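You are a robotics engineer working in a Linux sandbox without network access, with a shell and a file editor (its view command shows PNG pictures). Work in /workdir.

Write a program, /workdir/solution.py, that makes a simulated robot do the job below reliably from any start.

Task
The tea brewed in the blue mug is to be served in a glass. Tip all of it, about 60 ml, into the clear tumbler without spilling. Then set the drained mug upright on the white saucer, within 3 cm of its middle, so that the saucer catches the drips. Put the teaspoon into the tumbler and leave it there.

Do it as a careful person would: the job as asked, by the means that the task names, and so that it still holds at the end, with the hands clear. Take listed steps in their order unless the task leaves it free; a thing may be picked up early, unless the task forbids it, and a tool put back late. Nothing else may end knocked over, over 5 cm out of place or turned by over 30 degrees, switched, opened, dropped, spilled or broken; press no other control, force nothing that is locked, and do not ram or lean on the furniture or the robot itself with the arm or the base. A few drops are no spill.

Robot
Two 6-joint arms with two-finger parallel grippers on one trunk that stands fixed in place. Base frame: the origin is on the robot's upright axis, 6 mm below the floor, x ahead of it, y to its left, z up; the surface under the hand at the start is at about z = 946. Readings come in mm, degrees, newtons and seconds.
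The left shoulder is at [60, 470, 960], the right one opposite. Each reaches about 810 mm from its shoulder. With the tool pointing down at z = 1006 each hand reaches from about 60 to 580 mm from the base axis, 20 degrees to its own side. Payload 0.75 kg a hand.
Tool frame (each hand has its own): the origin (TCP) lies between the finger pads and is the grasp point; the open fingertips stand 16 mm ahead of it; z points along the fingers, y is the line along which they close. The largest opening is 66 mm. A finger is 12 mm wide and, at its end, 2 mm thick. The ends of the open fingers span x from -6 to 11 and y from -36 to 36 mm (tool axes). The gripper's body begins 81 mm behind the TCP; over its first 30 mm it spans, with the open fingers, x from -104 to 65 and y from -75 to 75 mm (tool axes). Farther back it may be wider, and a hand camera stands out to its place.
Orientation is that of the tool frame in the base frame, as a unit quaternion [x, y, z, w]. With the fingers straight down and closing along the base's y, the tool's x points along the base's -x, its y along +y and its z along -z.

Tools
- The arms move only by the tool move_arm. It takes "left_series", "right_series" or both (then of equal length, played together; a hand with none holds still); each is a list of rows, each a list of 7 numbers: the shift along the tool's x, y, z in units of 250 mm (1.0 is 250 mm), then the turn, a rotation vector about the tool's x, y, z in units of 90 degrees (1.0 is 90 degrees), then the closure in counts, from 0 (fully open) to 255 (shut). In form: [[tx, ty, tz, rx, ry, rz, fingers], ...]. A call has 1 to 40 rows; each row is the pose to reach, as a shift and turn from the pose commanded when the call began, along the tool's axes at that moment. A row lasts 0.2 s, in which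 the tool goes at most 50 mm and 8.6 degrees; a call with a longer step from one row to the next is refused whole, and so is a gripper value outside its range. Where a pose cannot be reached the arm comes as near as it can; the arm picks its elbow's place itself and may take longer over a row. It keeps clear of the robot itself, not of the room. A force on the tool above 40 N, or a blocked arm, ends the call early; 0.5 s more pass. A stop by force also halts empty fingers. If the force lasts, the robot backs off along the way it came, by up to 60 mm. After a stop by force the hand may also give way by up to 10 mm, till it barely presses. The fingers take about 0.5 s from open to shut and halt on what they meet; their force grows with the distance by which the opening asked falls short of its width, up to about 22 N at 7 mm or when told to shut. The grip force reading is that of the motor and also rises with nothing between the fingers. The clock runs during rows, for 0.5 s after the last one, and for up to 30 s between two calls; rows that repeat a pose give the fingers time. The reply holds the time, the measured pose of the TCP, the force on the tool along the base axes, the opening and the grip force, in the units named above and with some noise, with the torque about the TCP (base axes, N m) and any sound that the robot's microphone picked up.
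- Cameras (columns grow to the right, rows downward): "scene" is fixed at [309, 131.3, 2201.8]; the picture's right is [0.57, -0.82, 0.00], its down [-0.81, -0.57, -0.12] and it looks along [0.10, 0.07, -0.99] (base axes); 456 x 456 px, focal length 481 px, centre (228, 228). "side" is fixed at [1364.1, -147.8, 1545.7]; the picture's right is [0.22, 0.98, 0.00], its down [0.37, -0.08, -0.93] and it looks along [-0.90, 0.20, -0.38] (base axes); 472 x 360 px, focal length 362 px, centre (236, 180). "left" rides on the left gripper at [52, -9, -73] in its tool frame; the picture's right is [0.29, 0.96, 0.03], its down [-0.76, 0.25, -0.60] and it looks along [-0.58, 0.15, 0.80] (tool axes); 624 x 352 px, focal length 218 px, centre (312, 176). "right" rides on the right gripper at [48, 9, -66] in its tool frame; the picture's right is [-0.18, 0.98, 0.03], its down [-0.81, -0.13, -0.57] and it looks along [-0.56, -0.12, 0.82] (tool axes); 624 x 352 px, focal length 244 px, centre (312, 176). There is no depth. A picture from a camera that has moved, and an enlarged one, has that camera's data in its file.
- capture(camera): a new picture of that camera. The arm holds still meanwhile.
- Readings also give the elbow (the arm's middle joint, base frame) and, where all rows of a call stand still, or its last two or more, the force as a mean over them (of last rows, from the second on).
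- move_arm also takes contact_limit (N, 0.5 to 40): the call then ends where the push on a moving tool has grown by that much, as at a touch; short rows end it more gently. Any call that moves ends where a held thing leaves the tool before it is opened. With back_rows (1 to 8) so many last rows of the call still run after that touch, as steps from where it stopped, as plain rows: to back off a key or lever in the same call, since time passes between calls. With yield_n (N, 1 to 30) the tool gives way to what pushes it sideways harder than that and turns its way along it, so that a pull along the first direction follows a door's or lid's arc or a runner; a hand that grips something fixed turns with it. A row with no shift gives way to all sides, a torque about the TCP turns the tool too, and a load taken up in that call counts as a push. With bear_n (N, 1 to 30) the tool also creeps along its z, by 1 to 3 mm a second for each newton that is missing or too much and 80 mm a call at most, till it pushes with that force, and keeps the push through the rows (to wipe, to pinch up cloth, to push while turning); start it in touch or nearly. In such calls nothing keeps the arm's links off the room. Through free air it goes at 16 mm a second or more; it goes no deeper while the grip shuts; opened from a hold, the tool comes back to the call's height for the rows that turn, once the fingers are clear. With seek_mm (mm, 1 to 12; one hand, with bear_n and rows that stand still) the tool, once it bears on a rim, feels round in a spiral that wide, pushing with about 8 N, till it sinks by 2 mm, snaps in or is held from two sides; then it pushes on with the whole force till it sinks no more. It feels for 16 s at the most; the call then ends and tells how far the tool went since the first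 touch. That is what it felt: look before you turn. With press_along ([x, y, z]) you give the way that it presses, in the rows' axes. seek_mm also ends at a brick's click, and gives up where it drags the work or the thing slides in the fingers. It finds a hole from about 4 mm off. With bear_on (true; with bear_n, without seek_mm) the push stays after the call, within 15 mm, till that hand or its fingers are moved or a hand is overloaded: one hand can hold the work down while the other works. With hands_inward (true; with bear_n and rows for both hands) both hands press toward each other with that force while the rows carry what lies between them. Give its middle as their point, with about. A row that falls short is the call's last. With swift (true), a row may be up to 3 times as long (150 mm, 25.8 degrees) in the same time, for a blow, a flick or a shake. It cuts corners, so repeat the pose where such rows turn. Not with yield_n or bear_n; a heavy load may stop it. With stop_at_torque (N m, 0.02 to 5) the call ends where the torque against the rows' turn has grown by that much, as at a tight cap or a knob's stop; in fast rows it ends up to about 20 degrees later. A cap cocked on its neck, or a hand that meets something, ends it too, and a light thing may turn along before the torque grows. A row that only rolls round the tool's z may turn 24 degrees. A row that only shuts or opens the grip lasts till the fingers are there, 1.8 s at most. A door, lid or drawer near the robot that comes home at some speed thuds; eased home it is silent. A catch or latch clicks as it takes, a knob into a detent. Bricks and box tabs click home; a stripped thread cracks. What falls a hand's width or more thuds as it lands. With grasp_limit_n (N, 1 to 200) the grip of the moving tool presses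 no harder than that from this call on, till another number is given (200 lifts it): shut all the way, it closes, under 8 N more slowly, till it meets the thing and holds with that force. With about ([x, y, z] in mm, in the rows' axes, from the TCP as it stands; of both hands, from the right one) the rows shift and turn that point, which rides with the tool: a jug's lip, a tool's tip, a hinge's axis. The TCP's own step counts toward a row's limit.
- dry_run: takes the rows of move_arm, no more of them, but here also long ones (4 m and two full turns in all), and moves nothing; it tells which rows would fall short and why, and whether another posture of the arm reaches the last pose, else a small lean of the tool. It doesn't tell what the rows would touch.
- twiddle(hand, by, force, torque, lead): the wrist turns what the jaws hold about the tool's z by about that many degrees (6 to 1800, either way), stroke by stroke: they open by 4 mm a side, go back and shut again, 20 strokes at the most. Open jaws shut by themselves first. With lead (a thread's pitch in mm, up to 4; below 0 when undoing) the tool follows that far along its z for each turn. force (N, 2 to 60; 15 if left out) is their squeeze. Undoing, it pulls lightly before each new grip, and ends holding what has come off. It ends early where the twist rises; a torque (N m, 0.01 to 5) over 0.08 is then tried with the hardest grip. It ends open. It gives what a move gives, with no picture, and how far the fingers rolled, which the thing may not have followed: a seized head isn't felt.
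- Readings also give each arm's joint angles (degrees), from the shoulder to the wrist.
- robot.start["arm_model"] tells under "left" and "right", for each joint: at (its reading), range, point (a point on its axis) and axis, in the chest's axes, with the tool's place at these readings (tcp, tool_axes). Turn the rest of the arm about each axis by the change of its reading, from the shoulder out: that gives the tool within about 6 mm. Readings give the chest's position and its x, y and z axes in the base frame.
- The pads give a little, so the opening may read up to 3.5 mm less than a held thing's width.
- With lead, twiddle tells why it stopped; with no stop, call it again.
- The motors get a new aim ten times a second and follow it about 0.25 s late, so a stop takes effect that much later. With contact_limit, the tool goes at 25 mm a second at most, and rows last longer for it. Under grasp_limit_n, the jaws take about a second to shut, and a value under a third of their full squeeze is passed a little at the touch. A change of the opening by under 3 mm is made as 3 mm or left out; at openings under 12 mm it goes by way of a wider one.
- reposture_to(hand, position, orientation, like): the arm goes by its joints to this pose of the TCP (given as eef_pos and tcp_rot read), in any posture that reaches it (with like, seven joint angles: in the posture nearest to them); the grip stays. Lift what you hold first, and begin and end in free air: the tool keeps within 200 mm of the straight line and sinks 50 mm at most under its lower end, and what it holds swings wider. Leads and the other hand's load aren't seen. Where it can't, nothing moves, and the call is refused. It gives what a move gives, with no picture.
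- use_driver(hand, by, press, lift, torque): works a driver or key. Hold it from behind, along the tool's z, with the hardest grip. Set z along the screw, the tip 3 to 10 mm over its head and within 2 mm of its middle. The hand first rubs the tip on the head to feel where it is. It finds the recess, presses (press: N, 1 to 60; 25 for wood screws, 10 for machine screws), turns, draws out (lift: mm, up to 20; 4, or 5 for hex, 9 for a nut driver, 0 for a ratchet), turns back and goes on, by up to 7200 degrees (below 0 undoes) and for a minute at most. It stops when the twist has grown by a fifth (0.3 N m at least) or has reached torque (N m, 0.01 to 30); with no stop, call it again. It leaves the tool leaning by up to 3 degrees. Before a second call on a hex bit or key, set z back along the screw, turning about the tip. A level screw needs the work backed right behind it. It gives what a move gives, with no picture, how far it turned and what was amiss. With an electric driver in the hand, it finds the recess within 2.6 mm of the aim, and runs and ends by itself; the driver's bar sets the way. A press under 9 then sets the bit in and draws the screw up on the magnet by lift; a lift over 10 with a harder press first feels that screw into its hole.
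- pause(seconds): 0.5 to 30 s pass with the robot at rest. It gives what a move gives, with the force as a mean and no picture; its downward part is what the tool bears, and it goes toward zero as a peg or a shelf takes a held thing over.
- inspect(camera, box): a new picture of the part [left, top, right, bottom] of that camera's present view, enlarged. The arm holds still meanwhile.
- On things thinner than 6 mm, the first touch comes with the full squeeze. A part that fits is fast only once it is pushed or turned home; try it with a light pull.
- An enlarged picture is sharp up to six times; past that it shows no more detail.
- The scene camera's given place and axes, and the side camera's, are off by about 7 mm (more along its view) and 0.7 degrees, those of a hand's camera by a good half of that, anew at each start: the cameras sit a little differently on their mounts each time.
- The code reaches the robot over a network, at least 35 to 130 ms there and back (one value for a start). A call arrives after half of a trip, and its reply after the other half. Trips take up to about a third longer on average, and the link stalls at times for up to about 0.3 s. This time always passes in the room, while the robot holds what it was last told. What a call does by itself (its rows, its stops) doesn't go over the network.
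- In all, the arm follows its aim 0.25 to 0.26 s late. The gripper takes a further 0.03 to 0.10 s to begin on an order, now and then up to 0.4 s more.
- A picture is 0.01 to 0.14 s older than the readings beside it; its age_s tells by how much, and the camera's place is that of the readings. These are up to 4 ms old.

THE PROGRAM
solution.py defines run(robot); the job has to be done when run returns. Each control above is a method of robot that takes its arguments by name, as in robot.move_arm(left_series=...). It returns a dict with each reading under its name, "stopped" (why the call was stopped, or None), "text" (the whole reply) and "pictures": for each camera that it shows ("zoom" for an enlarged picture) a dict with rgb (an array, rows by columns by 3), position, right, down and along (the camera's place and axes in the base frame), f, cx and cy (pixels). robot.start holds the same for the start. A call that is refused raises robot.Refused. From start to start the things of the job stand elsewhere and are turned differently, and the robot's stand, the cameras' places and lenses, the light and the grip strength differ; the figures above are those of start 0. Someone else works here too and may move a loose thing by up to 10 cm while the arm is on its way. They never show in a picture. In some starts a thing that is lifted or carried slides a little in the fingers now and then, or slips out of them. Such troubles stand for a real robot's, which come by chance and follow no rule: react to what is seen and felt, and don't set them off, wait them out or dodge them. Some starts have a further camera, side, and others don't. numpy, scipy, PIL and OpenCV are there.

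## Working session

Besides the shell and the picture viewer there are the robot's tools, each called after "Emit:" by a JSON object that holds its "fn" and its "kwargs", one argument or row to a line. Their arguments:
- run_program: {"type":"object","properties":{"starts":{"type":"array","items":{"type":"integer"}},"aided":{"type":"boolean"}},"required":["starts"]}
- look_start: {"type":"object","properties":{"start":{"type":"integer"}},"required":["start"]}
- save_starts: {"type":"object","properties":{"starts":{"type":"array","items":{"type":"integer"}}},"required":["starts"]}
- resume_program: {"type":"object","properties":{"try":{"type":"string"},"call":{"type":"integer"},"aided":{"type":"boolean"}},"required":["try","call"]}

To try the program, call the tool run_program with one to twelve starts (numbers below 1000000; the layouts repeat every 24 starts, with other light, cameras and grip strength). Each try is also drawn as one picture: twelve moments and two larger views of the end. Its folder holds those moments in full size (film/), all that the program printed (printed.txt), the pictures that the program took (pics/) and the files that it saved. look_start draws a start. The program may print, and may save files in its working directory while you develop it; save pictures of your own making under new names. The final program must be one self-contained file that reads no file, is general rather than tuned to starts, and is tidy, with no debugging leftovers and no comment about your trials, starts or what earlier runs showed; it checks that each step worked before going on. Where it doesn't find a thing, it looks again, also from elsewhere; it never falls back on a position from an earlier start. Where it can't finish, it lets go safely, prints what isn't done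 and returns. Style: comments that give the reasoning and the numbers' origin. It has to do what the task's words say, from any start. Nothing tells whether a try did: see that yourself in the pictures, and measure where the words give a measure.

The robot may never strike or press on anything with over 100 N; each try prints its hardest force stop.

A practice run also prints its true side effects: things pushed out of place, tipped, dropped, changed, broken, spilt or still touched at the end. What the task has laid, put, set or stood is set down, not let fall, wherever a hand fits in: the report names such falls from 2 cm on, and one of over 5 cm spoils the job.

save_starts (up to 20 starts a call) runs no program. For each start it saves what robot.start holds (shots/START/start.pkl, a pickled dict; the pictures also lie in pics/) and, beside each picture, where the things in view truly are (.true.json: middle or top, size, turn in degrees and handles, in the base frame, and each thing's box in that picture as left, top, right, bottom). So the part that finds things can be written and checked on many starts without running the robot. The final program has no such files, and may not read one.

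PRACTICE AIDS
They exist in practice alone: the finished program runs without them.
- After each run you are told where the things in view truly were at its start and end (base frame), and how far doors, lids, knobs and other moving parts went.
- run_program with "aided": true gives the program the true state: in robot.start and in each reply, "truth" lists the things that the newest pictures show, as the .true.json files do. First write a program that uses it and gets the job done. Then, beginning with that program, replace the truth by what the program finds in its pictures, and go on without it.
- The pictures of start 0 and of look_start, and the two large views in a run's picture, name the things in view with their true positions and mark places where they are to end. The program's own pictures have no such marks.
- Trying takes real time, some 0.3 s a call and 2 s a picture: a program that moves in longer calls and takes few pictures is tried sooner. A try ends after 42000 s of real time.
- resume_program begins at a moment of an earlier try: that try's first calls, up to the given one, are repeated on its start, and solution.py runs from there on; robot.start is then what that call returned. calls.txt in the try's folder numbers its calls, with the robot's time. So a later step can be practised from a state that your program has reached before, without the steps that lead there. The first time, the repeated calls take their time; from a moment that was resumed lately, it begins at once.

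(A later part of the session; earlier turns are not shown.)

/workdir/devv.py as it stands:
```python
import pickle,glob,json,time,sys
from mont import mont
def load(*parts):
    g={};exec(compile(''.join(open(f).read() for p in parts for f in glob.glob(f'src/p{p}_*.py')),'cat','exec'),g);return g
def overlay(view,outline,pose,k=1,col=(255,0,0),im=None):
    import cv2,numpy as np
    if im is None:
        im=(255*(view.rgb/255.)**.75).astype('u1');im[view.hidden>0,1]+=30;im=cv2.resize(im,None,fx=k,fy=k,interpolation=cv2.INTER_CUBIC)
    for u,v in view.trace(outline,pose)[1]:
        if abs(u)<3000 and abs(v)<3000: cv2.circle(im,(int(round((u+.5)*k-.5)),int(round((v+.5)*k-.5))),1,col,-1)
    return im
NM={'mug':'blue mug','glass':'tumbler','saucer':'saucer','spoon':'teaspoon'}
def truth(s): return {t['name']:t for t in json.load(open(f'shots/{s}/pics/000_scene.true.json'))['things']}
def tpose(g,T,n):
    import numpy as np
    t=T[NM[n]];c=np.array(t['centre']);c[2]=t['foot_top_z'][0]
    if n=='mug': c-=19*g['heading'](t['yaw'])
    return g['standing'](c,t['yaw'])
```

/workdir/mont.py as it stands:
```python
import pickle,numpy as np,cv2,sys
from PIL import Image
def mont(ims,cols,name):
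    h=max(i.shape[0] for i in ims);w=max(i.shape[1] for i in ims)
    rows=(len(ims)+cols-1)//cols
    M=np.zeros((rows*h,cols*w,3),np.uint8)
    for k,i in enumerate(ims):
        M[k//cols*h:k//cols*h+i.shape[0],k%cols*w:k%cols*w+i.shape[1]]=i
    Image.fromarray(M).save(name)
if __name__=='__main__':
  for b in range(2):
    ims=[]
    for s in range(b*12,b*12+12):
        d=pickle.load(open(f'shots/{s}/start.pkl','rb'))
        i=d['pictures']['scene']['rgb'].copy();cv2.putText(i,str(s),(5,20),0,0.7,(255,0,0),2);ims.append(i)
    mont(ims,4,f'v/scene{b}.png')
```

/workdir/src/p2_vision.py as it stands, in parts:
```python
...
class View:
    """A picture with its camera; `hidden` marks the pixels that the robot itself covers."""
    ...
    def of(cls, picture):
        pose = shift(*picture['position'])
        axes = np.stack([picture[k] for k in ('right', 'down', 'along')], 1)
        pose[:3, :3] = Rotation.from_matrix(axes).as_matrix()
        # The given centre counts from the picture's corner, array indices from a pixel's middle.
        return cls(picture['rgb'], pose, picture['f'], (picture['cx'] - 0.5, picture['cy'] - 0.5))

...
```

```bash
cd /workdir && cut -c1-230 runs/009_start14/log.txt
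```

```text
[  0    0.0]    TRUTH {'name': 'blue mug', 'centre': [613.0, 249.0, 994.0], 'size': [116.0, 78.0, 95.0], 'yaw': -80.0, 'tilt': 0, 'foot_top_z': [947.0, 1042.0], 'handles': [[622.0, 196.0, 1002.0]]}
[  0    0.0]    TRUTH {'name': 'tumbler', 'centre': [640.0, 437.0, 993.0], 'size': [80.0, 78.0, 92.0], 'yaw': -108.0, 'tilt': 0, 'foot_top_z': [947.0, 1039.0]}
[  0    0.0]    TRUTH {'name': 'saucer', 'centre': [468.0, 30.0, 957.0], 'size': [150.0, 148.0, 20.0], 'yaw': 11.0, 'tilt': 0, 'foot_top_z': [947.0, 967.0]}
[  0    0.0]    TRUTH {'name': 'teaspoon', 'centre': [423.0, 515.0, 954.0], 'size': [140.0, 29.0, 14.0], 'yaw': 69.0, 'tilt': 0, 'foot_top_z': [947.0, 961.0], 'handles': [[416.0, 497.0, 953.0]]}
[  0    0.0] == survey
[  2    0.0]   fit 1 find.examine v1.00 s0.93 blue [-0.7, 0.2, -2.7, -0.0, 0.0, -0.6]
[  3    0.0]   fit 2 find.examine v1.00 s0.98 blue [-0.5, -0.1, -2.4, -0.0, 0.0, -0.2]
[  3    0.0] find mug ([607.6, 265.2, 940.0], -80.7, 'above', -2.4)
[  4    0.0]   fit 3 find.examine v1.00 s0.97 dark [-1.3, 1.3, -3.4, -0.0, -0.0, 0.0]
[  4    0.0] find glass ([639.1, 434.5, 940.0], 0.0, 'above', -3.4)
[  5    0.0]   fit 4 find.examine v1.00 s1.00 pale [-0.8, -0.3, -1.1, 0.0, -0.0, -0.0]
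[  5    0.0] find saucer ([464.8, 28.9, 940.0], -0.0, 'above', -1.1)
[  6    0.0]   fit 5 find.examine v1.00 s0.55 dark [-2.2, 0.3, -3.8, -0.0, 0.0, -2.0]
[  6    0.0] find spoon ([424.7, 513.9, 940.0], 70.0, 'above', -3.8)
[  6    0.0] level 2.4 {'mug': [607.1, 265.3], 'glass': [638.7, 435.0], 'saucer': [464.0, 28.5], 'spoon': [423.8, 514.5]}
[  6    0.0] == survey
[  8    0.0]   fit 6 find.examine v1.00 s0.92 blue [0.0, 0.1, 0.1, -0.0, 0.0, -0.7]
[  9    0.0]   fit 7 find.examine v1.00 s0.98 blue [0.0, -0.2, -0.2, -0.0, 0.0, -0.0]
[  9    0.0] find mug ([607.1, 265.3, 940.0], -80.7, 'above', -0.2)
[ 10    0.0]   fit 8 find.examine v1.00 s0.97 dark [-0.3, 0.6, -1.2, -0.0, -0.0, 0.0]
[ 10    0.0] find glass ([638.7, 435.0, 940.0], 0.0, 'above', -1.2)
[ 10    0.0] best_hold 0.33 left 1 mug p[71.0, 0.0, 56.0] z[0.0, 0.91, -0.42] x[-0.0, -0.42, -0.91] serves=True
[ 10    0.0] == take
[ 11    4.4]  swing l at [554.0, 185.0, 1178.0] off [0.0, 0.2, -1.7, 0.3, 0.2, 0.3] q [-45.0, 18.0, 65.0, 57.0, 62.0, -66.0]
[ 12    6.0]  move l 5 at [555.0, 183.0, 1095.0] off [0.3, -1.7, -2.1, 0.1, 0.1, 0.3] q [-45.0, 18.0, 80.0, 65.0, 54.0, -83.0] w 66.0 
[ 14    6.0]   fit 9 confirm.examine v1.00 s0.98 blue [-0.1, -0.0, -0.2, -0.0, 0.0, 0.0]
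[ 14    6.0]   fit 10 take.sight v0.51 s0.60 blue [-4.4, 0.3, 0.7, 1.5, 1.6, 1.2]
[ 14    6.0]   fit 10 take.sight v0.52 s0.61 blue [0.2, 0.6, 0.1, 0.3, -0.0, 0.4]
[ 14    6.0]   learn left d [-4.7, -11.4, -2.2, -1.8, -0.4, -1.3] res [-0.2, -0.1, -0.4, -0.0, 1.2, 0.4] err [-0.3, 0.0, -0.0, -0.2, -1.6, -1.1, -4.0, -3.0, -2.5] sc 4.2
[ 15    7.3]  move l 3 at [553.0, 185.0, 1042.0] off [-1.3, -0.1, -1.4, -0.0, 0.1, 0.3] q [-44.0, 20.0, 87.0, 72.0, 52.0, -92.0] w 66.0 
[ 17    7.3]   fit 11 confirm.examine v1.00 s0.98 blue [-0.0, -0.0, -0.1, -0.0, 0.0, 0.1]
[ 17    7.3]   fit 12 take.sight v0.76 s0.92 blue [-3.9, -2.4, 0.3, -1.0, 1.4, 0.6]
[ 17    7.3]   fit 12 take.sight v0.76 s0.91 blue [-0.2, -0.2, -0.1, -0.2, 0.2, 0.2]
[ 17    7.3]   learn left d [-1.3, -1.2, -0.5, 0.6, -0.5, -0.2] res [-0.1, -0.2, -0.1, -0.6, 1.1, 0.5] err [-0.4, 0.1, -0.0, 0.6, -1.5, -1.2, -5.7, -3.6, -4.1] sc 2.6
[ 18    8.4]  move l 2 at [578.0, 188.0, 1017.0] off [-0.5, -0.4, 2.4, 0.1, -0.5, 0.5] q [-42.0, 25.0, 85.0, 74.0, 49.0, -94.0] w 66.0 
[ 20    8.4]   fit 13 confirm.examine v1.00 s0.98 blue [-0.0, -0.0, 0.0, -0.0, 0.0, 0.0]
[ 20    8.4]   fit 14 take.sight v0.82 s0.93 blue [0.3, 0.3, -0.6, -0.2, 0.6, -0.0]
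[ 20    8.4]   fit 14 take.sight v0.82 s0.93 blue [-0.0, -0.0, -0.0, -0.0, 0.1, 0.0]
[ 20    8.4]   learn left d [-0.4, 0.1, -1.3, 0.1, -0.1, -0.0] res [-0.1, -0.1, 0.1, -0.1, 0.5, -0.0] err [-0.4, 0.2, -0.0, 0.9, -1.6, -1.5, -6.7, -3.5, -4.9] sc 1.9
[ 21    9.6]  move l 2 at [592.0, 192.0, 1008.0] off [0.7, 1.6, -0.3, -0.2, -0.5, 0.4] q [-40.0, 27.0, 83.0, 74.0, 48.0, -94.0] w 32.0 
[ 22   10.3]  move l 1 at [593.0, 191.0, 1009.0] off [1.7, 0.3, 0.7, -0.4, -0.7, 0.4] q [-40.0, 27.0, 83.0, 74.0, 48.0, -94.0] w 32.0 
[ 23   11.1]  move l 1 at [592.0, 191.0, 1006.0] off [-0.1, 0.4, -3.0, -0.1, -0.3, 0.2] q [-40.0, 27.0, 83.0, 74.0, 48.0, -94.0] w 32.0 
[ 25   11.1]   fit 15 confirm.examine v1.00 s0.98 blue [-0.1, -0.0, -0.2, -0.0, 0.0, 0.0]
[ 25   11.1]   fit 16 take.sight v0.67 s0.92 blue [1.0, 0.4, 0.1, -0.1, -0.1, 0.3]
[ 25   11.1]   fit 16 take.sight v0.67 s0.92 blue [0.1, 0.0, -0.0, -0.0, -0.1, 0.1]
[ 25   11.1]   learn left d [-0.8, -0.3, -0.1, 0.1, -0.0, -0.1] res [0.4, 0.1, -0.0, -0.0, -0.2, 0.3] err [-0.5, 0.2, 0.0, 1.1, -1.6, -1.5, -7.3, -3.3, -4.9] sc 1.6
[ 26   12.0]  move l 1 at [595.0, 192.0, 1007.0] off [-0.4, 0.3, -0.5, -0.1, -0.5, 0.3] q [-40.0, 28.0, 82.0, 74.0, 47.0, -94.0] w 32.0 
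[ 27   13.5]    TRUTH {'name': 'blue mug', 'centre': [615.0, 249.0, 994.0], 'size': [116.0, 78.0, 95.0], 'yaw': -77.0, 'tilt': 0, 'foot_top_z': [947.0, 1042.0], 'handles': [[627.0, 197.0, 1002.0]]}
[ 27   13.5]  move l 5 at [618.0, 194.0, 996.0] off [-0.3, -1.4, -0.2, -0.2, -0.8, 0.3] q [-38.0, 31.0, 78.0, 74.0, 46.0, -93.0] w 32.0 
[ 28   14.9]    TRUTH {'name': 'blue mug', 'centre': [616.0, 249.0, 995.0], 'size': [116.0, 78.0, 95.0], 'yaw': -77.0, 'tilt': 1, 'foot_top_z': [946.0, 1043.0], 'handles': [[628.0, 196.0, 1003.0]]}
[ 28   14.9]  open 0.0 12.4
[ 30   17.7]    TRUTH {'name': 'blue mug', 'centre': [619.0, 246.0, 1031.0], 'size': [116.0, 78.0, 95.0], 'yaw': -78.0, 'tilt': 11, 'foot_top_z': [971.0, 1090.0], 'handles': [[630.0, 196.0, 1048.0]]}
[ 30   17.7]  move l 5 at [622.0, 193.0, 1042.0] off [2.5, -1.4, 0.0, -1.4, -1.0, 0.3] q [-37.0, 29.0, 73.0, 68.0, 48.0, -84.0] w 10.0 
[ 30   17.7]   held mug [621.4, 191.8, 1040.1] tilt 1.7 yaw -80.4 TRUE-BELIEF [7.3, 2.1, 0.9]
[ 31   17.7]   fit 17 take.check_hold v0.25 s0.88 blue [-1.1, 0.5, -0.3, 2.2, 3.1, -3.7]
[ 31   17.7]   fit 17 take.check_hold v0.26 s0.94 blue [-1.6, -0.2, 0.2, -0.7, 1.4, -1.3]
[ 31   17.7]   held mug [622.9, 192.1, 1039.2] tilt 8.7 yaw -83.1 TRUE-BELIEF [5.8, 1.9, 1.8]
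[ 32   19.2]    TRUTH {'name': 'blue mug', 'centre': [621.0, 310.0, 1039.0], 'size': [116.0, 78.0, 95.0], 'yaw': -79.0, 'tilt': 4, 'foot_top_z': [986.0, 1091.0], 'handles': [[631.0, 258.0, 1049.0]]}
[ 32   19.2]  move l 4 at [623.0, 255.0, 1043.0] off [-2.1, 0.3, 0.7, -1.6, -0.9, 1.1] q [-32.0, 23.0, 83.0, 72.0, 43.0, -80.0] w 10.0 
[ 32   19.2]   held mug [623.9, 254.1, 1040.8] tilt 1.9 yaw -83.9 TRUE-BELIEF [5.8, 1.8, 1.2]
[ 32   19.2] == pour
[ 33   19.9]    TRUTH {'name': 'blue mug', 'centre': [623.0, 310.0, 1043.0], 'size': [116.0, 78.0, 95.0], 'yaw': -79.0, 'tilt': 4, 'foot_top_z': [990.0, 1095.0], 'handles': [[633.0, 257.0, 1054.0]]}
[ 33   19.9]  move l 1 at [625.0, 254.0, 1048.0] off [-0.6, -0.7, 5.1, -1.5, -1.1, 0.6] q [-32.0, 23.0, 82.0, 72.0, 43.0, -79.0] w 10.0 
[ 33   19.9]   held mug [625.4, 253.1, 1045.1] tilt 1.8 yaw -84.4 TRUE-BELIEF [6.3, 1.8, 1.9]
[ 34   19.9]   fit 18 sight_from_above.check_hold v0.26 s0.97 blue [-1.0, -0.8, 0.1, -1.1, 1.7, -1.1]
[ 34   19.9]   fit 18 sight_from_above.check_hold v0.25 s0.94 blue [-0.5, -0.3, -0.0, -0.3, 0.7, -0.3]
[ 34   19.9]   held mug [626.0, 252.1, 1046.9] tilt 2.6 yaw -82.2 TRUE-BELIEF [5.7, 2.9, 0.1]
[ 35   19.9]   fit 19 pour.sight_from_above v0.90 s0.95 blue [-2.6, -1.8, 1.7, -1.1, 1.9, 2.2]
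[ 35   19.9]   learn left d [1.0, 1.2, 0.2, -0.2, 0.2, 0.4] res [0.1, 0.1, 0.4, -0.9, 1.7, 1.7] err [-0.4, 0.3, 0.0, 0.8, -1.4, -1.6, -6.4, -3.8, -3.7] sc 2.9
[ 35   19.9]   held mug [627.0, 253.2, 1047.1] tilt 2.8 yaw -81.8 TRUE-BELIEF [4.7, 1.7, -0.1]
[ 36   19.9]   fit 20 confirm.examine v1.00 s0.99 dark [-0.5, 0.7, -2.5, -0.0, -0.0, 0.0]
[ 37   23.8]    TRUTH {'name': 'blue mug', 'centre': [630.0, 340.0, 1086.0], 'size': [116.0, 78.0, 95.0], 'yaw': -76.0, 'tilt': 46, 'foot_top_z': [1005.0, 1168.0], 'handles': [[641.0, 308.0, 1129.0]]}
[ 37   23.8]  move l 15 at [635.0, 307.0, 1123.0] off [1.0, 1.2, 0.1, -0.2, -0.5, 0.8] q [-16.0, 13.0, 80.0, 8.0, 26.0, -49.0] w 10.0 
[ 37   23.8]   held mug [635.7, 304.5, 1124.0] tilt 45.2 yaw -78.9 TRUE-BELIEF [4.0, 1.5, -2.0]
[ 38   23.8]    TRUTH {'name': 'blue mug', 'centre': [630.0, 340.0, 1087.0], 'size': [116.0, 78.0, 95.0], 'yaw': -76.0, 'tilt': 46, 'foot_top_z': [1005.0, 1168.0], 'handles': [[641.0, 308.0, 1129.0]]}
[ 38   23.8]   fit 21 sight_from_above.check_hold v0.25 s1.00 blue [0.1, -0.5, -0.1, -0.1, 3.6, -0.1]
[ 38   23.8]   fit 21 sight_from_above.check_hold v0.24 s1.00 blue [-0.2, -0.1, 0.0, -0.0, 0.7, -0.2]
[ 38   23.8]   held mug [635.6, 304.5, 1124.0] tilt 45.4 yaw -78.5 TRUE-BELIEF [4.1, 1.5, -2.0]
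[ 39   23.8]   fit 22 pour.sight_from_above v0.84 s0.68 blue [-3.8, -0.2, -3.5, -0.5, 2.0, -0.8]
[ 39   23.8]   learn left d [-0.3, 0.8, -3.2, 0.2, 0.6, 0.1] res [-0.3, 0.3, -1.5, -0.8, 1.4, -0.9] err [-0.5, 0.4, 0.2, 1.2, -1.0, -2.0, -5.9, -2.8, -3.3] sc 3.7
[ 39   23.8]   held mug [635.4, 305.2, 1120.8] tilt 45.2 yaw -77.9 TRUE-BELIEF [4.3, 0.7, 1.2]
[ 40   23.8]   fit 23 confirm.examine v1.00 s0.72 dark [-0.9, 1.3, -5.1, -0.0, -0.0, 0.0]
[ 41   25.4]    TRUTH {'name': 'blue mug', 'centre': [633.0, 350.0, 1097.0], 'size': [116.0, 78.0, 95.0], 'yaw': -73.0, 'tilt': 56, 'foot_top_z': [1016.0, 1179.0], 'handles': [[644.0, 326.0, 1144.0]]}
[ 41   25.4]  move l 4 at [637.0, 325.0, 1136.0] off [0.3, 0.2, 0.3, -0.2, -0.4, 0.3] q [-11.0, 12.0, 80.0, -14.0, 26.0, -35.0] w 10.0 
[ 41   25.4]   held mug [638.5, 323.4, 1136.9] tilt 55.2 yaw -75.1 TRUE-BELIEF [4.2, 0.6, 0.1]
[ 42   25.4]    TRUTH {'name': 'blue mug', 'centre': [633.0, 350.0, 1098.0], 'size': [116.0, 78.0, 95.0], 'yaw': -73.0, 'tilt': 56, 'foot_top_z': [1016.0, 1179.0], 'handles': [[644.0, 326.0, 1144.0]]}
[ 42   25.4]   fit 24 sight_from_above.check_hold v0.24 s1.00 blue [0.2, -0.5, -0.2, 0.0, 3.1, 0.2]
[ 42   25.4]   fit 24 sight_from_above.check_hold v0.24 s1.00 blue [-0.1, -0.1, -0.2, -0.0, 0.6, -0.1]
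[ 42   25.4]   held mug [638.1, 323.3, 1137.0] tilt 55.0 yaw -75.3 TRUE-BELIEF [4.6, 0.7, 0.0]
[ 43   25.4]   fit 25 pour.sight_from_above v0.86 s0.68 blue [-2.8, -0.6, -3.2, -0.8, 1.6, -1.0]
[ 43   25.4]   learn left d [0.4, 0.6, -2.2, 0.1, 0.4, -0.0] res [-0.2, 0.3, -2.2, -0.9, 1.2, -1.0] err [-0.6, 0.5, 0.3, 1.5, -0.8, -2.3, -5.4, -1.6, -2.7] sc 3.0
[ 43   25.4]   held mug [638.6, 323.8, 1134.8] tilt 54.9 yaw -74.9 TRUE-BELIEF [4.1, 0.1, 2.2]
[ 44   25.4]   fit 26 confirm.examine v1.00 s0.68 dark [-0.7, 0.5, -4.9, -0.0, -0.0, 0.0]
[ 45   34.2]    TRUTH {'name': 'blue mug', 'centre': [639.0, 385.0, 1124.0], 'size': [116.0, 78.0, 95.0], 'yaw': 2.0, 'tilt': 94, 'foot_top_z': [1055.0, 1192.0], 'handles': [[655.0, 393.0, 1175.0]]}
[ 46   38.3]    TRUTH {'name': 'blue mug', 'centre': [644.0, 410.0, 1132.0], 'size': [116.0, 78.0, 95.0], 'yaw': 43.0, 'tilt': 111, 'foot_top_z': [1053.0, 1210.0], 'handles': [[662.0, 433.0, 1177.0]]}
[ 46   38.3]  move l 58 at [657.0, 433.0, 1166.0] off [1.0, 2.3, 3.1, 0.8, -1.1, 0.4] q [11.0, 18.0, 77.0, -86.0, 48.0, -14.0] w 9.6 
[ 46   38.3]   held mug [658.0, 432.3, 1168.6] tilt 111.0 yaw 45.3 TRUE-BELIEF [2.7, -1.3, 1.4]
[ 47   41.9]    TRUTH {'name': 'blue mug', 'centre': [644.0, 410.0, 1133.0], 'size': [116.0, 78.0, 95.0], 'yaw': 44.0, 'tilt': 111, 'foot_top_z': [1054.0, 1211.0], 'handles': [[662.0, 433.0, 1178.0]]}
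[ 48   48.8]    TRUTH {'name': 'blue mug', 'centre': [624.0, 307.0, 1042.0], 'size': [116.0, 78.0, 95.0], 'yaw': -83.0, 'tilt': 2, 'foot_top_z': [992.0, 1093.0], 'handles': [[630.0, 254.0, 1052.0]]}
[ 48   48.8]  move l 32 at [623.0, 255.0, 1044.0] off [-1.9, -1.1, 3.2, -1.2, -0.5, 0.1] q [-32.0, 22.0, 86.0, 77.0, 39.0, -83.0] w 9.6 
[ 48   48.8]   held mug [624.1, 252.8, 1043.2] tilt 1.3 yaw -84.9 TRUE-BELIEF [4.6, -0.8, 1.8]
[ 49   53.4]    TRUTH {'name': 'blue mug', 'centre': [463.0, 10.0, 1039.0], 'size': [116.0, 78.0, 95.0], 'yaw': -108.0, 'tilt': 2, 'foot_top_z': [988.0, 1089.0], 'handles': [[446.0, -41.0, 1048.0]]}
[ 49   53.4]  move l 20 at [440.0, -37.0, 1042.0] off [1.1, 0.7, 0.6, -1.4, -0.1, 0.1] q [-65.0, 31.0, 72.0, 72.0, 48.0, -79.0] w 9.6 
[ 49   53.4]   held mug [440.2, -39.4, 1040.6] tilt 1.4 yaw -109.9 TRUE-BELIEF [4.5, -3.7, 0.4]
[ 49   53.4] == stand_on_saucer
[ 50   53.4]   fit 27 sight_from_above.check_hold v0.25 s0.97 blue [-0.0, -0.5, 0.1, 0.4, 5.3, 0.7]
[ 50   53.4]   fit 27 sight_from_above.check_hold v0.25 s0.97 blue [-0.3, -0.3, 0.1, -0.1, 1.5, -0.1]
[ 50   53.4]   held mug [440.5, -39.1, 1040.6] tilt 1.9 yaw -110.6 TRUE-BELIEF [4.2, -4.0, 0.4]
[ 51   53.4]   fit 28 stand_on_saucer.sight_from_above v0.78 s0.96 blue [-4.0, 0.3, 2.7, -0.2, 3.7, 2.0]
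[ 51   53.4]   learn left d [-3.5, -2.2, 1.2, -0.6, 0.8, 0.1] res [0.3, 0.2, 3.0, 0.5, 2.9, 1.8] err [-0.8, 0.5, 0.1, 0.6, -0.7, -2.6, -6.0, -2.3, -0.2] sc 3.6
[ 51   53.4]   held mug [437.0, -41.4, 1041.8] tilt 2.1 yaw -110.5 TRUE-BELIEF [7.7, -1.7, -0.8]
[ 51   53.4] == set_down
[ 52   54.7]    TRUTH {'name': 'blue mug', 'centre': [464.0, 11.0, 1011.0], 'size': [116.0, 78.0, 95.0], 'yaw': -107.0, 'tilt': 3, 'foot_top_z': [960.0, 1061.0], 'handles': [[448.0, -40.0, 1020.0]]}
[ 52   54.7]  move l 3 at [439.0, -38.0, 1014.0] off [-0.3, -0.2, -1.5, -1.1, 0.2, 0.2] q [-65.0, 33.0, 74.0, 74.0, 48.0, -82.0] w 9.6 
[ 53   55.7]    TRUTH {'name': 'blue mug', 'centre': [464.0, 11.0, 1009.0], 'size': [116.0, 78.0, 95.0], 'yaw': -107.0, 'tilt': 3, 'foot_top_z': [958.0, 1059.0], 'handles': [[449.0, -40.0, 1018.0]]}
[ 53   55.7]  move l 2 at [439.0, -38.0, 1012.0] off [0.4, 0.0, 0.4, -1.2, 0.1, 0.4] q [-65.0, 33.0, 74.0, 74.0, 48.0, -83.0] w 9.6 T
[ 54   56.6]    TRUTH {'name': 'blue mug', 'centre': [464.0, 13.0, 1004.0], 'size': [116.0, 78.0, 95.0], 'yaw': -107.0, 'tilt': 3, 'foot_top_z': [954.0, 1054.0], 'handles': [[449.0, -39.0, 1012.0]]}
[ 54   56.6]  move l 2 at [439.0, -37.0, 1007.0] off [0.1, 1.2, -0.7, -0.8, 0.0, 0.5] q [-65.0, 33.0, 74.0, 75.0, 48.0, -83.0] w 9.6 T
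[ 55   57.6]    TRUTH {'name': 'blue mug', 'centre': [464.0, 13.0, 1002.0], 'size': [116.0, 78.0, 95.0], 'yaw': -107.0, 'tilt': 2, 'foot_top_z': [952.0, 1051.0], 'handles': [[448.0, -38.0, 1010.0]]}
[ 55   57.6]  move l 2 at [439.0, -36.0, 1005.0] off [-0.1, 1.8, 0.8, -0.3, -0.4, 0.3] q [-65.0, 33.0, 75.0, 76.0, 48.0, -84.0] w 9.6 T
[ 56   58.7]    TRUTH {'name': 'blue mug', 'centre': [465.0, 13.0, 1001.0], 'size': [116.0, 78.0, 95.0], 'yaw': -107.0, 'tilt': 2, 'foot_top_z': [952.0, 1051.0], 'handles': [[449.0, -38.0, 1010.0]]}
[ 56   58.7]  move l 3 at [440.0, -37.0, 1004.0] off [0.6, 1.3, 4.3, -0.5, -0.6, 0.2] q [-65.0, 33.0, 75.0, 76.0, 48.0, -84.0] w 9.6 T
[ 57   60.1]  move l 4 at [440.0, -37.0, 1004.0] off [1.4, 1.4, 8.2, -0.6, -1.1, 0.2] q [-65.0, 33.0, 75.0, 77.0, 48.0, -85.0] w 9.6 T
[ 57   60.1] == let_go
[ 58   60.8]  move l 1 at [439.0, -36.0, 1003.0] off [-1.0, 0.2, -1.5, 0.8, -0.6, -0.6] q [-65.0, 33.0, 76.0, 79.0, 47.0, -86.0] w 9.6 T
[ 59   63.0]    TRUTH {'name': 'blue mug', 'centre': [464.0, 14.0, 1000.0], 'size': [116.0, 78.0, 95.0], 'yaw': -109.0, 'tilt': 0, 'foot_top_z': [953.0, 1048.0], 'handles': [[447.0, -36.0, 1008.0]]}
[ 59   63.0]  open 32.0 31.6
[ 60   64.8]  move l 6 at [399.0, -23.0, 1013.0] off [-0.0, 2.0, -5.8, 0.5, 0.2, -0.1] q [-69.0, 27.0, 84.0, 79.0, 51.0, -88.0] w 31.6 
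[ 61   67.6]  move l 11 at [370.0, -16.0, 1178.0] off [-1.2, -1.0, -2.1, -0.4, -0.4, -0.5] q [-72.0, 18.0, 66.0, 63.0, 61.0, -60.0] w 31.6 
[ 62   68.9]  move l 1 at [371.0, -15.0, 1180.0] off [0.5, 0.4, -0.4, -0.5, -0.5, -0.1] q [-72.0, 18.0, 66.0, 63.0, 62.0, -60.0] w 65.6 
[ 63   71.0]  swing l at [300.0, 470.0, 1158.0] off [-0.4, 0.5, 0.6, 0.4, -0.6, 0.2] q [1.0, -19.0, 90.0, -0.0, 109.0, 3.0]
[ 63   71.0] == survey
[ 65   71.0]   fit 29 find.examine v1.00 s0.45 dark [0.2, 0.1, 1.6, 0.0, 0.0, 0.4]
[ 66   71.0]   fit 30 find.examine v1.00 s0.36 dark [-2.2, 0.9, -4.6, -0.0, 0.0, -1.3]
[ 67   71.0]   fit 31 find.examine v1.00 s0.02 dark [-0.7, 0.7, 1.7, 0.0, -0.0, 0.6]
[ 67   71.0] find spoon None
[ 68   71.0]   fit 32 find.examine v1.00 s0.97 dark [-0.4, 0.7, -1.7, -0.0, -0.0, 0.0]
[ 68   71.0] find glass ([638.7, 435.0, 940.0], 0.0, 'above', -1.7)
[ 68   71.0] TROUBLE in survey the spoon is not to be seen
[ 68   71.0] END
```

View /workdir/runs/009_start14/film.png

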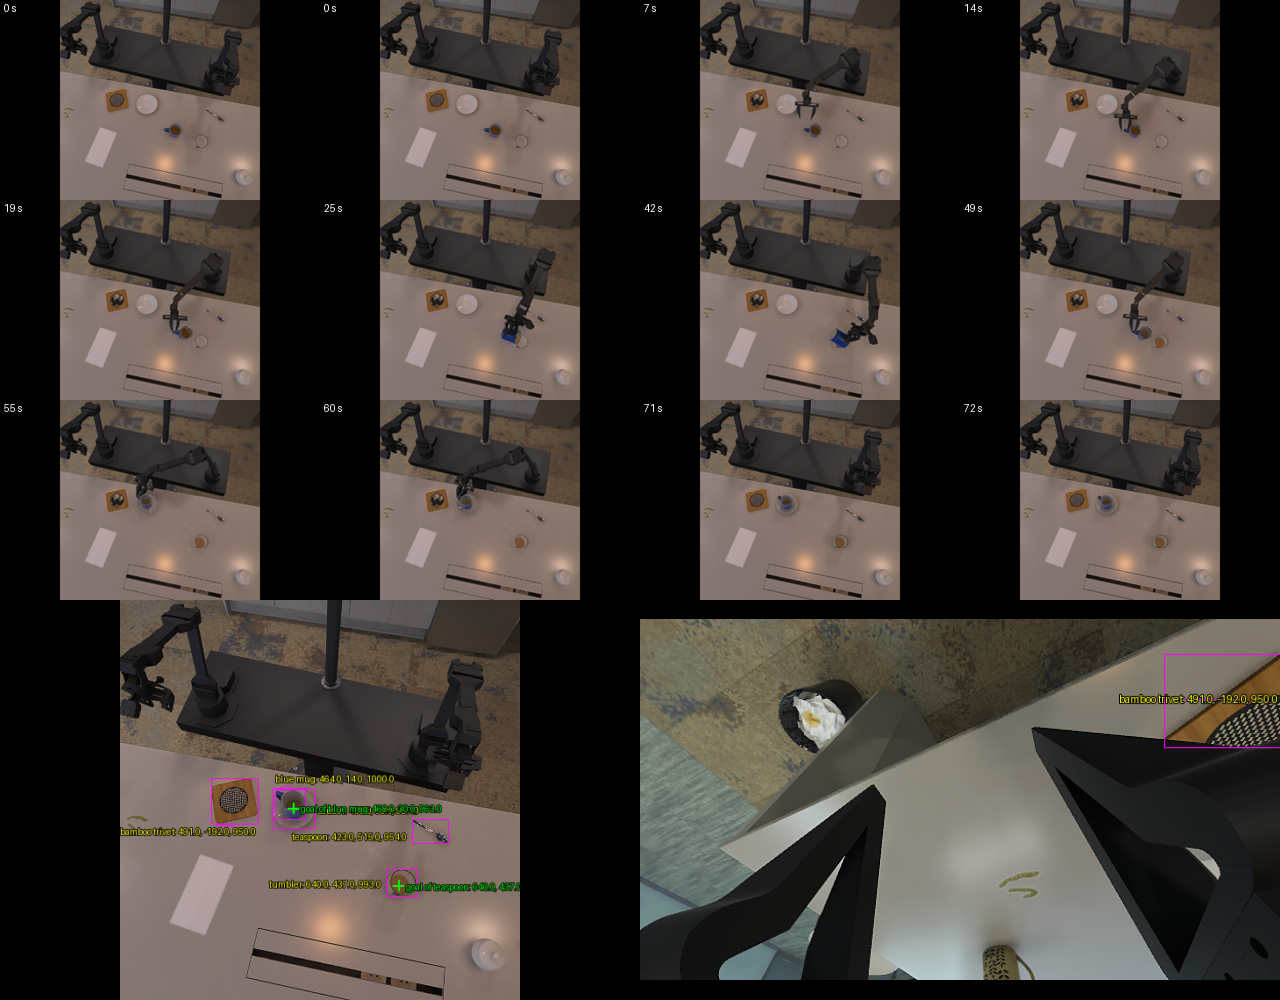

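```bash
cd /workdir && cat > sf.py <<'EOF'
import sys,glob,cv2,numpy as np
from mont import mont
# sf.py cols width run:n,n,n run:n ...
cols=int(sys.argv[1]);W=int(sys.argv[2]);ims=[]
for a in sys.argv[3:]:
    r,ns=a.split(':');d=sorted(glob.glob(f'runs/*{r}'))[-1]
    for n in ns.split(','):
        im=cv2.imread(f'{d}/f{int(n):03d}.jpg' if n.isdigit() else glob.glob(f'{d}/{n}')[0])[...,::-1];k=min(W/im.shape[1],0.75*W/im.shape[0])
        ims.append(cv2.resize(im,None,fx=k,fy=k,interpolation=cv2.INTER_AREA))
mont(ims,cols,'v/a.png')
EOF
python3 sf.py 3 624 start14:10,16,17,22,29,pics/*65_zoom.png; ls runs/009_start14/pics | head -80 | tr '\n' ' '
```

```text
000_left.json 000_left.png 000_right.json 000_right.png 000_scene.json 000_scene.png 000_side.json 000_side.png 001_scene.json 001_scene.png 002_zoom.json 002_zoom.png 003_zoom.json 003_zoom.png 004_zoom.json 004_zoom.png 005_zoom.json 005_zoom.png 006_zoom.json 006_zoom.png 007_scene.json 007_scene.png 008_zoom.json 008_zoom.png 009_zoom.json 009_zoom.png 010_zoom.json 010_zoom.png 013_left.json 013_left.png 014_zoom.json 014_zoom.png 017_left.json 017_left.png 018_zoom.json 018_zoom.png 020_left.json 020_left.png 021_zoom.json 021_zoom.png 025_left.json 025_left.png 026_zoom.json 026_zoom.png 033_left.json 033_left.png 037_left.json 037_left.png 038_zoom.json 038_zoom.png 039_zoom.json 039_zoom.png 041_left.json 041_left.png 042_zoom.json 042_zoom.png 043_zoom.json 043_zoom.png 046_left.json 046_left.png 047_zoom.json 047_zoom.png 048_zoom.json 048_zoom.png 057_left.json 057_left.png 058_zoom.json 058_zoom.png 074_scene.json 074_scene.png 075_zoom.json 075_zoom.png 076_zoom.json 076_zoom.png 077_zoom.json 077_zoom.png 078_zoom.json 078_zoom.png Traceback (most recent call last):
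  File "/workdir/sf.py", line 8, in <module>
    im=cv2.imread(f'{d}/f{int(n):03d}.jpg' if n.isdigit() else glob.glob(f'{d}/{n}')[0])[...,::-1];k=min(W/im.shape[1],0.75*W/im.shape[0])
                                                               ~~~~~~~~~~~~~~~~~~~~~^^^
IndexError: list index out of range
```

```bash
cd /workdir && python3 sf.py 3 624 start14:10,16,17,22,29,pics/075_zoom.png
```

```text
(no output)
```

View /workdir/v/a.png

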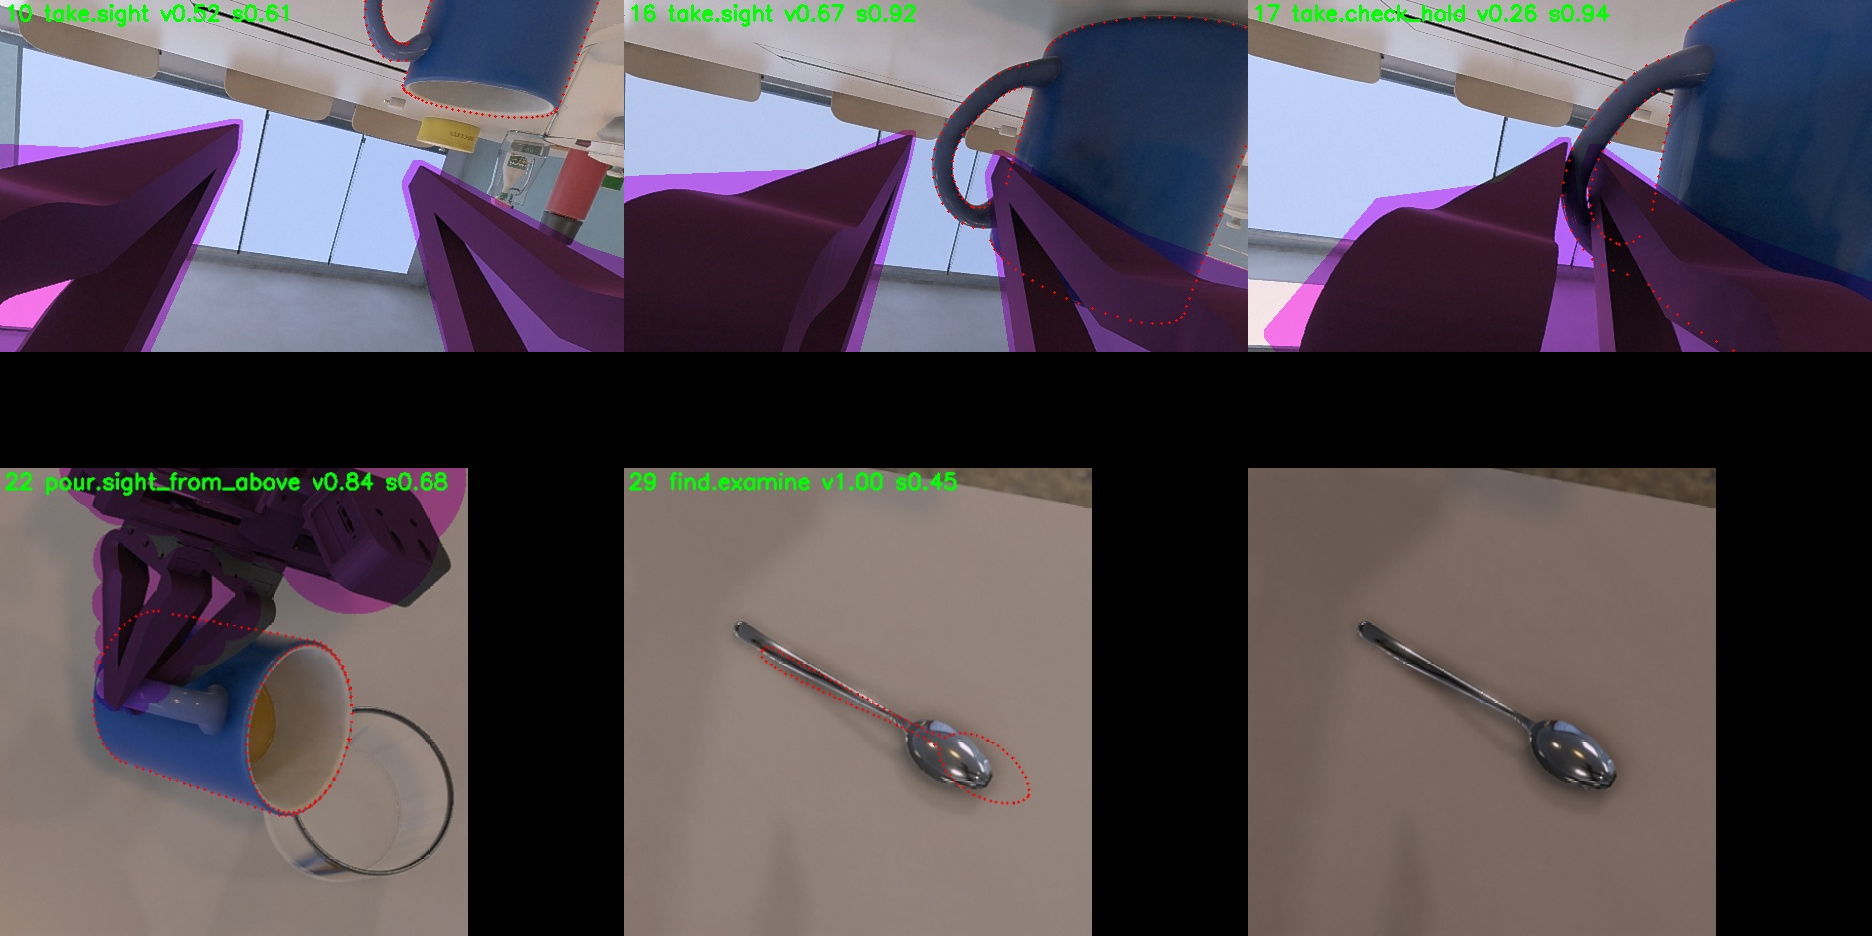

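```bash
cd /workdir && cat t1.py | head -30; cat > t8.py <<'EOF'
from devv import *
G=load(1,2);globals().update(G)
ims=[]
def metal(rgb,scale):
    L=cv2.GaussianBlur(np.log(rgb.astype(np.float32)+12),(0,0),0.7)
    k=cv2.getStructuringElement(cv2.MORPH_CROSS,(3,3))
    d=cv2.morphologyEx(L,cv2.MORPH_GRADIENT,k).mean(2)
    n=np.median(d)
    d=np.clip((d-n)/(0.08+2*n),0,1)
    s=int(5*scale)|1
    d=cv2.morphologyEx(d,cv2.MORPH_CLOSE,cv2.getStructuringElement(cv2.MORPH_ELLIPSE,(s,s)))
    return cv2.erode(d,k),n
for f in sorted(glob.glob('runs/008_*/z.pkl')):
    z=pickle.load(open(f,'rb'))
    if not ims: print(type(z),z.keys() if isinstance(z,dict) else len(z))
    p=z['teaspoon'] if 'teaspoon' in z else z['spoon']
    if not isinstance(p,dict): p=p[0]
    v=View.of(p);sc=v.f/1300
    d,n=metal(v.rgb,sc);print(f,v.rgb.shape,round(sc,2),round(n,3))
    ims+= [cv2.resize(i,(300,300)) for i in (v.rgb,np.dstack([(d*255).astype('u1')]*3))]
mont(ims,6,'v/a.png')
EOF
python3 t8.py
```

```text
from devv import *
G=load(1,2);globals().update(G)
np.set_printoptions(suppress=True,precision=1,linewidth=200)
ims=[];sp=[]
for f in sorted(glob.glob('runs/008*/z.pkl')):
    o=pickle.load(open(f,'rb'));s=f[14:16]
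    for n in NM:
        v=View.of(o[NM[n]]);P=tpose(G,o['truth'],n)
        sc,g=v.search(LOOKS[n],[P@turn('z',a) for a in ((-10,0,10) if n in('mug','spoon') else (0,))],70,2.5)[0]
        F=v.fit(LOOKS[n],g,[10,10,30,.01,.01,10]);d=twist_between(P,F.pose)
        s+=' | %.2f %.2f %s %.0f'%(sc,F.support,d[:3].round().astype(int),d[5])
        if n=='mug': ims.append(overlay(v,LOOKS[n][0],F.pose)[70:-70,70:-70])
        if n=='spoon':
            x,y=np.meshgrid(np.arange(-79,79,.125),np.arange(-20,20,.125));z=np.interp(x,SPOON[:,0],SPOON[:,2])
            sp.append(cv2.remap(v.rgb,v.project(apply(F.pose,np.stack([x,y,z],-1).reshape(-1,3))).reshape(*x.shape,2).astype('f4'),None,cv2.INTER_LINEAR))
    print(s)
m=(np.mean(sp,0)*1.5).clip(0,255).astype('u1')
for x,h,_ in SPOON: cv2.circle(m,(int((x+79)*8),int((h+20)*8)),2,(255,0,0),-1)
mont([np.hstack([ims[i] for i in (0,3,5,8)]),m],1,'v/a.png')
<class 'dict'> dict_keys(['truth', 'blue mug', 'tumbler', 'saucer', 'teaspoon'])
runs/008_start1/z.pkl (456, 456, 3) 1.86 0.006
runs/008_start13/z.pkl (456, 456, 3) 1.85 0.006
runs/008_start14/z.pkl (456, 456, 3) 1.89 0.007
runs/008_start17/z.pkl (456, 456, 3) 2.07 0.018
runs/008_start18/z.pkl (456, 456, 3) 1.83 0.017
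runs/008_start19/z.pkl (456, 456, 3) 1.78 0.017
runs/008_start20/z.pkl (456, 456, 3) 1.86 0.007
runs/008_start22/z.pkl (456, 456, 3) 1.95 0.008
runs/008_start28/z.pkl (456, 456, 3) 2.22 0.01
runs/008_start4/z.pkl (456, 456, 3) 2.56 0.006
runs/008_start7/z.pkl (456, 456, 3) 1.78 0.016
runs/008_start9/z.pkl (456, 456, 3) 1.78 0.014
```

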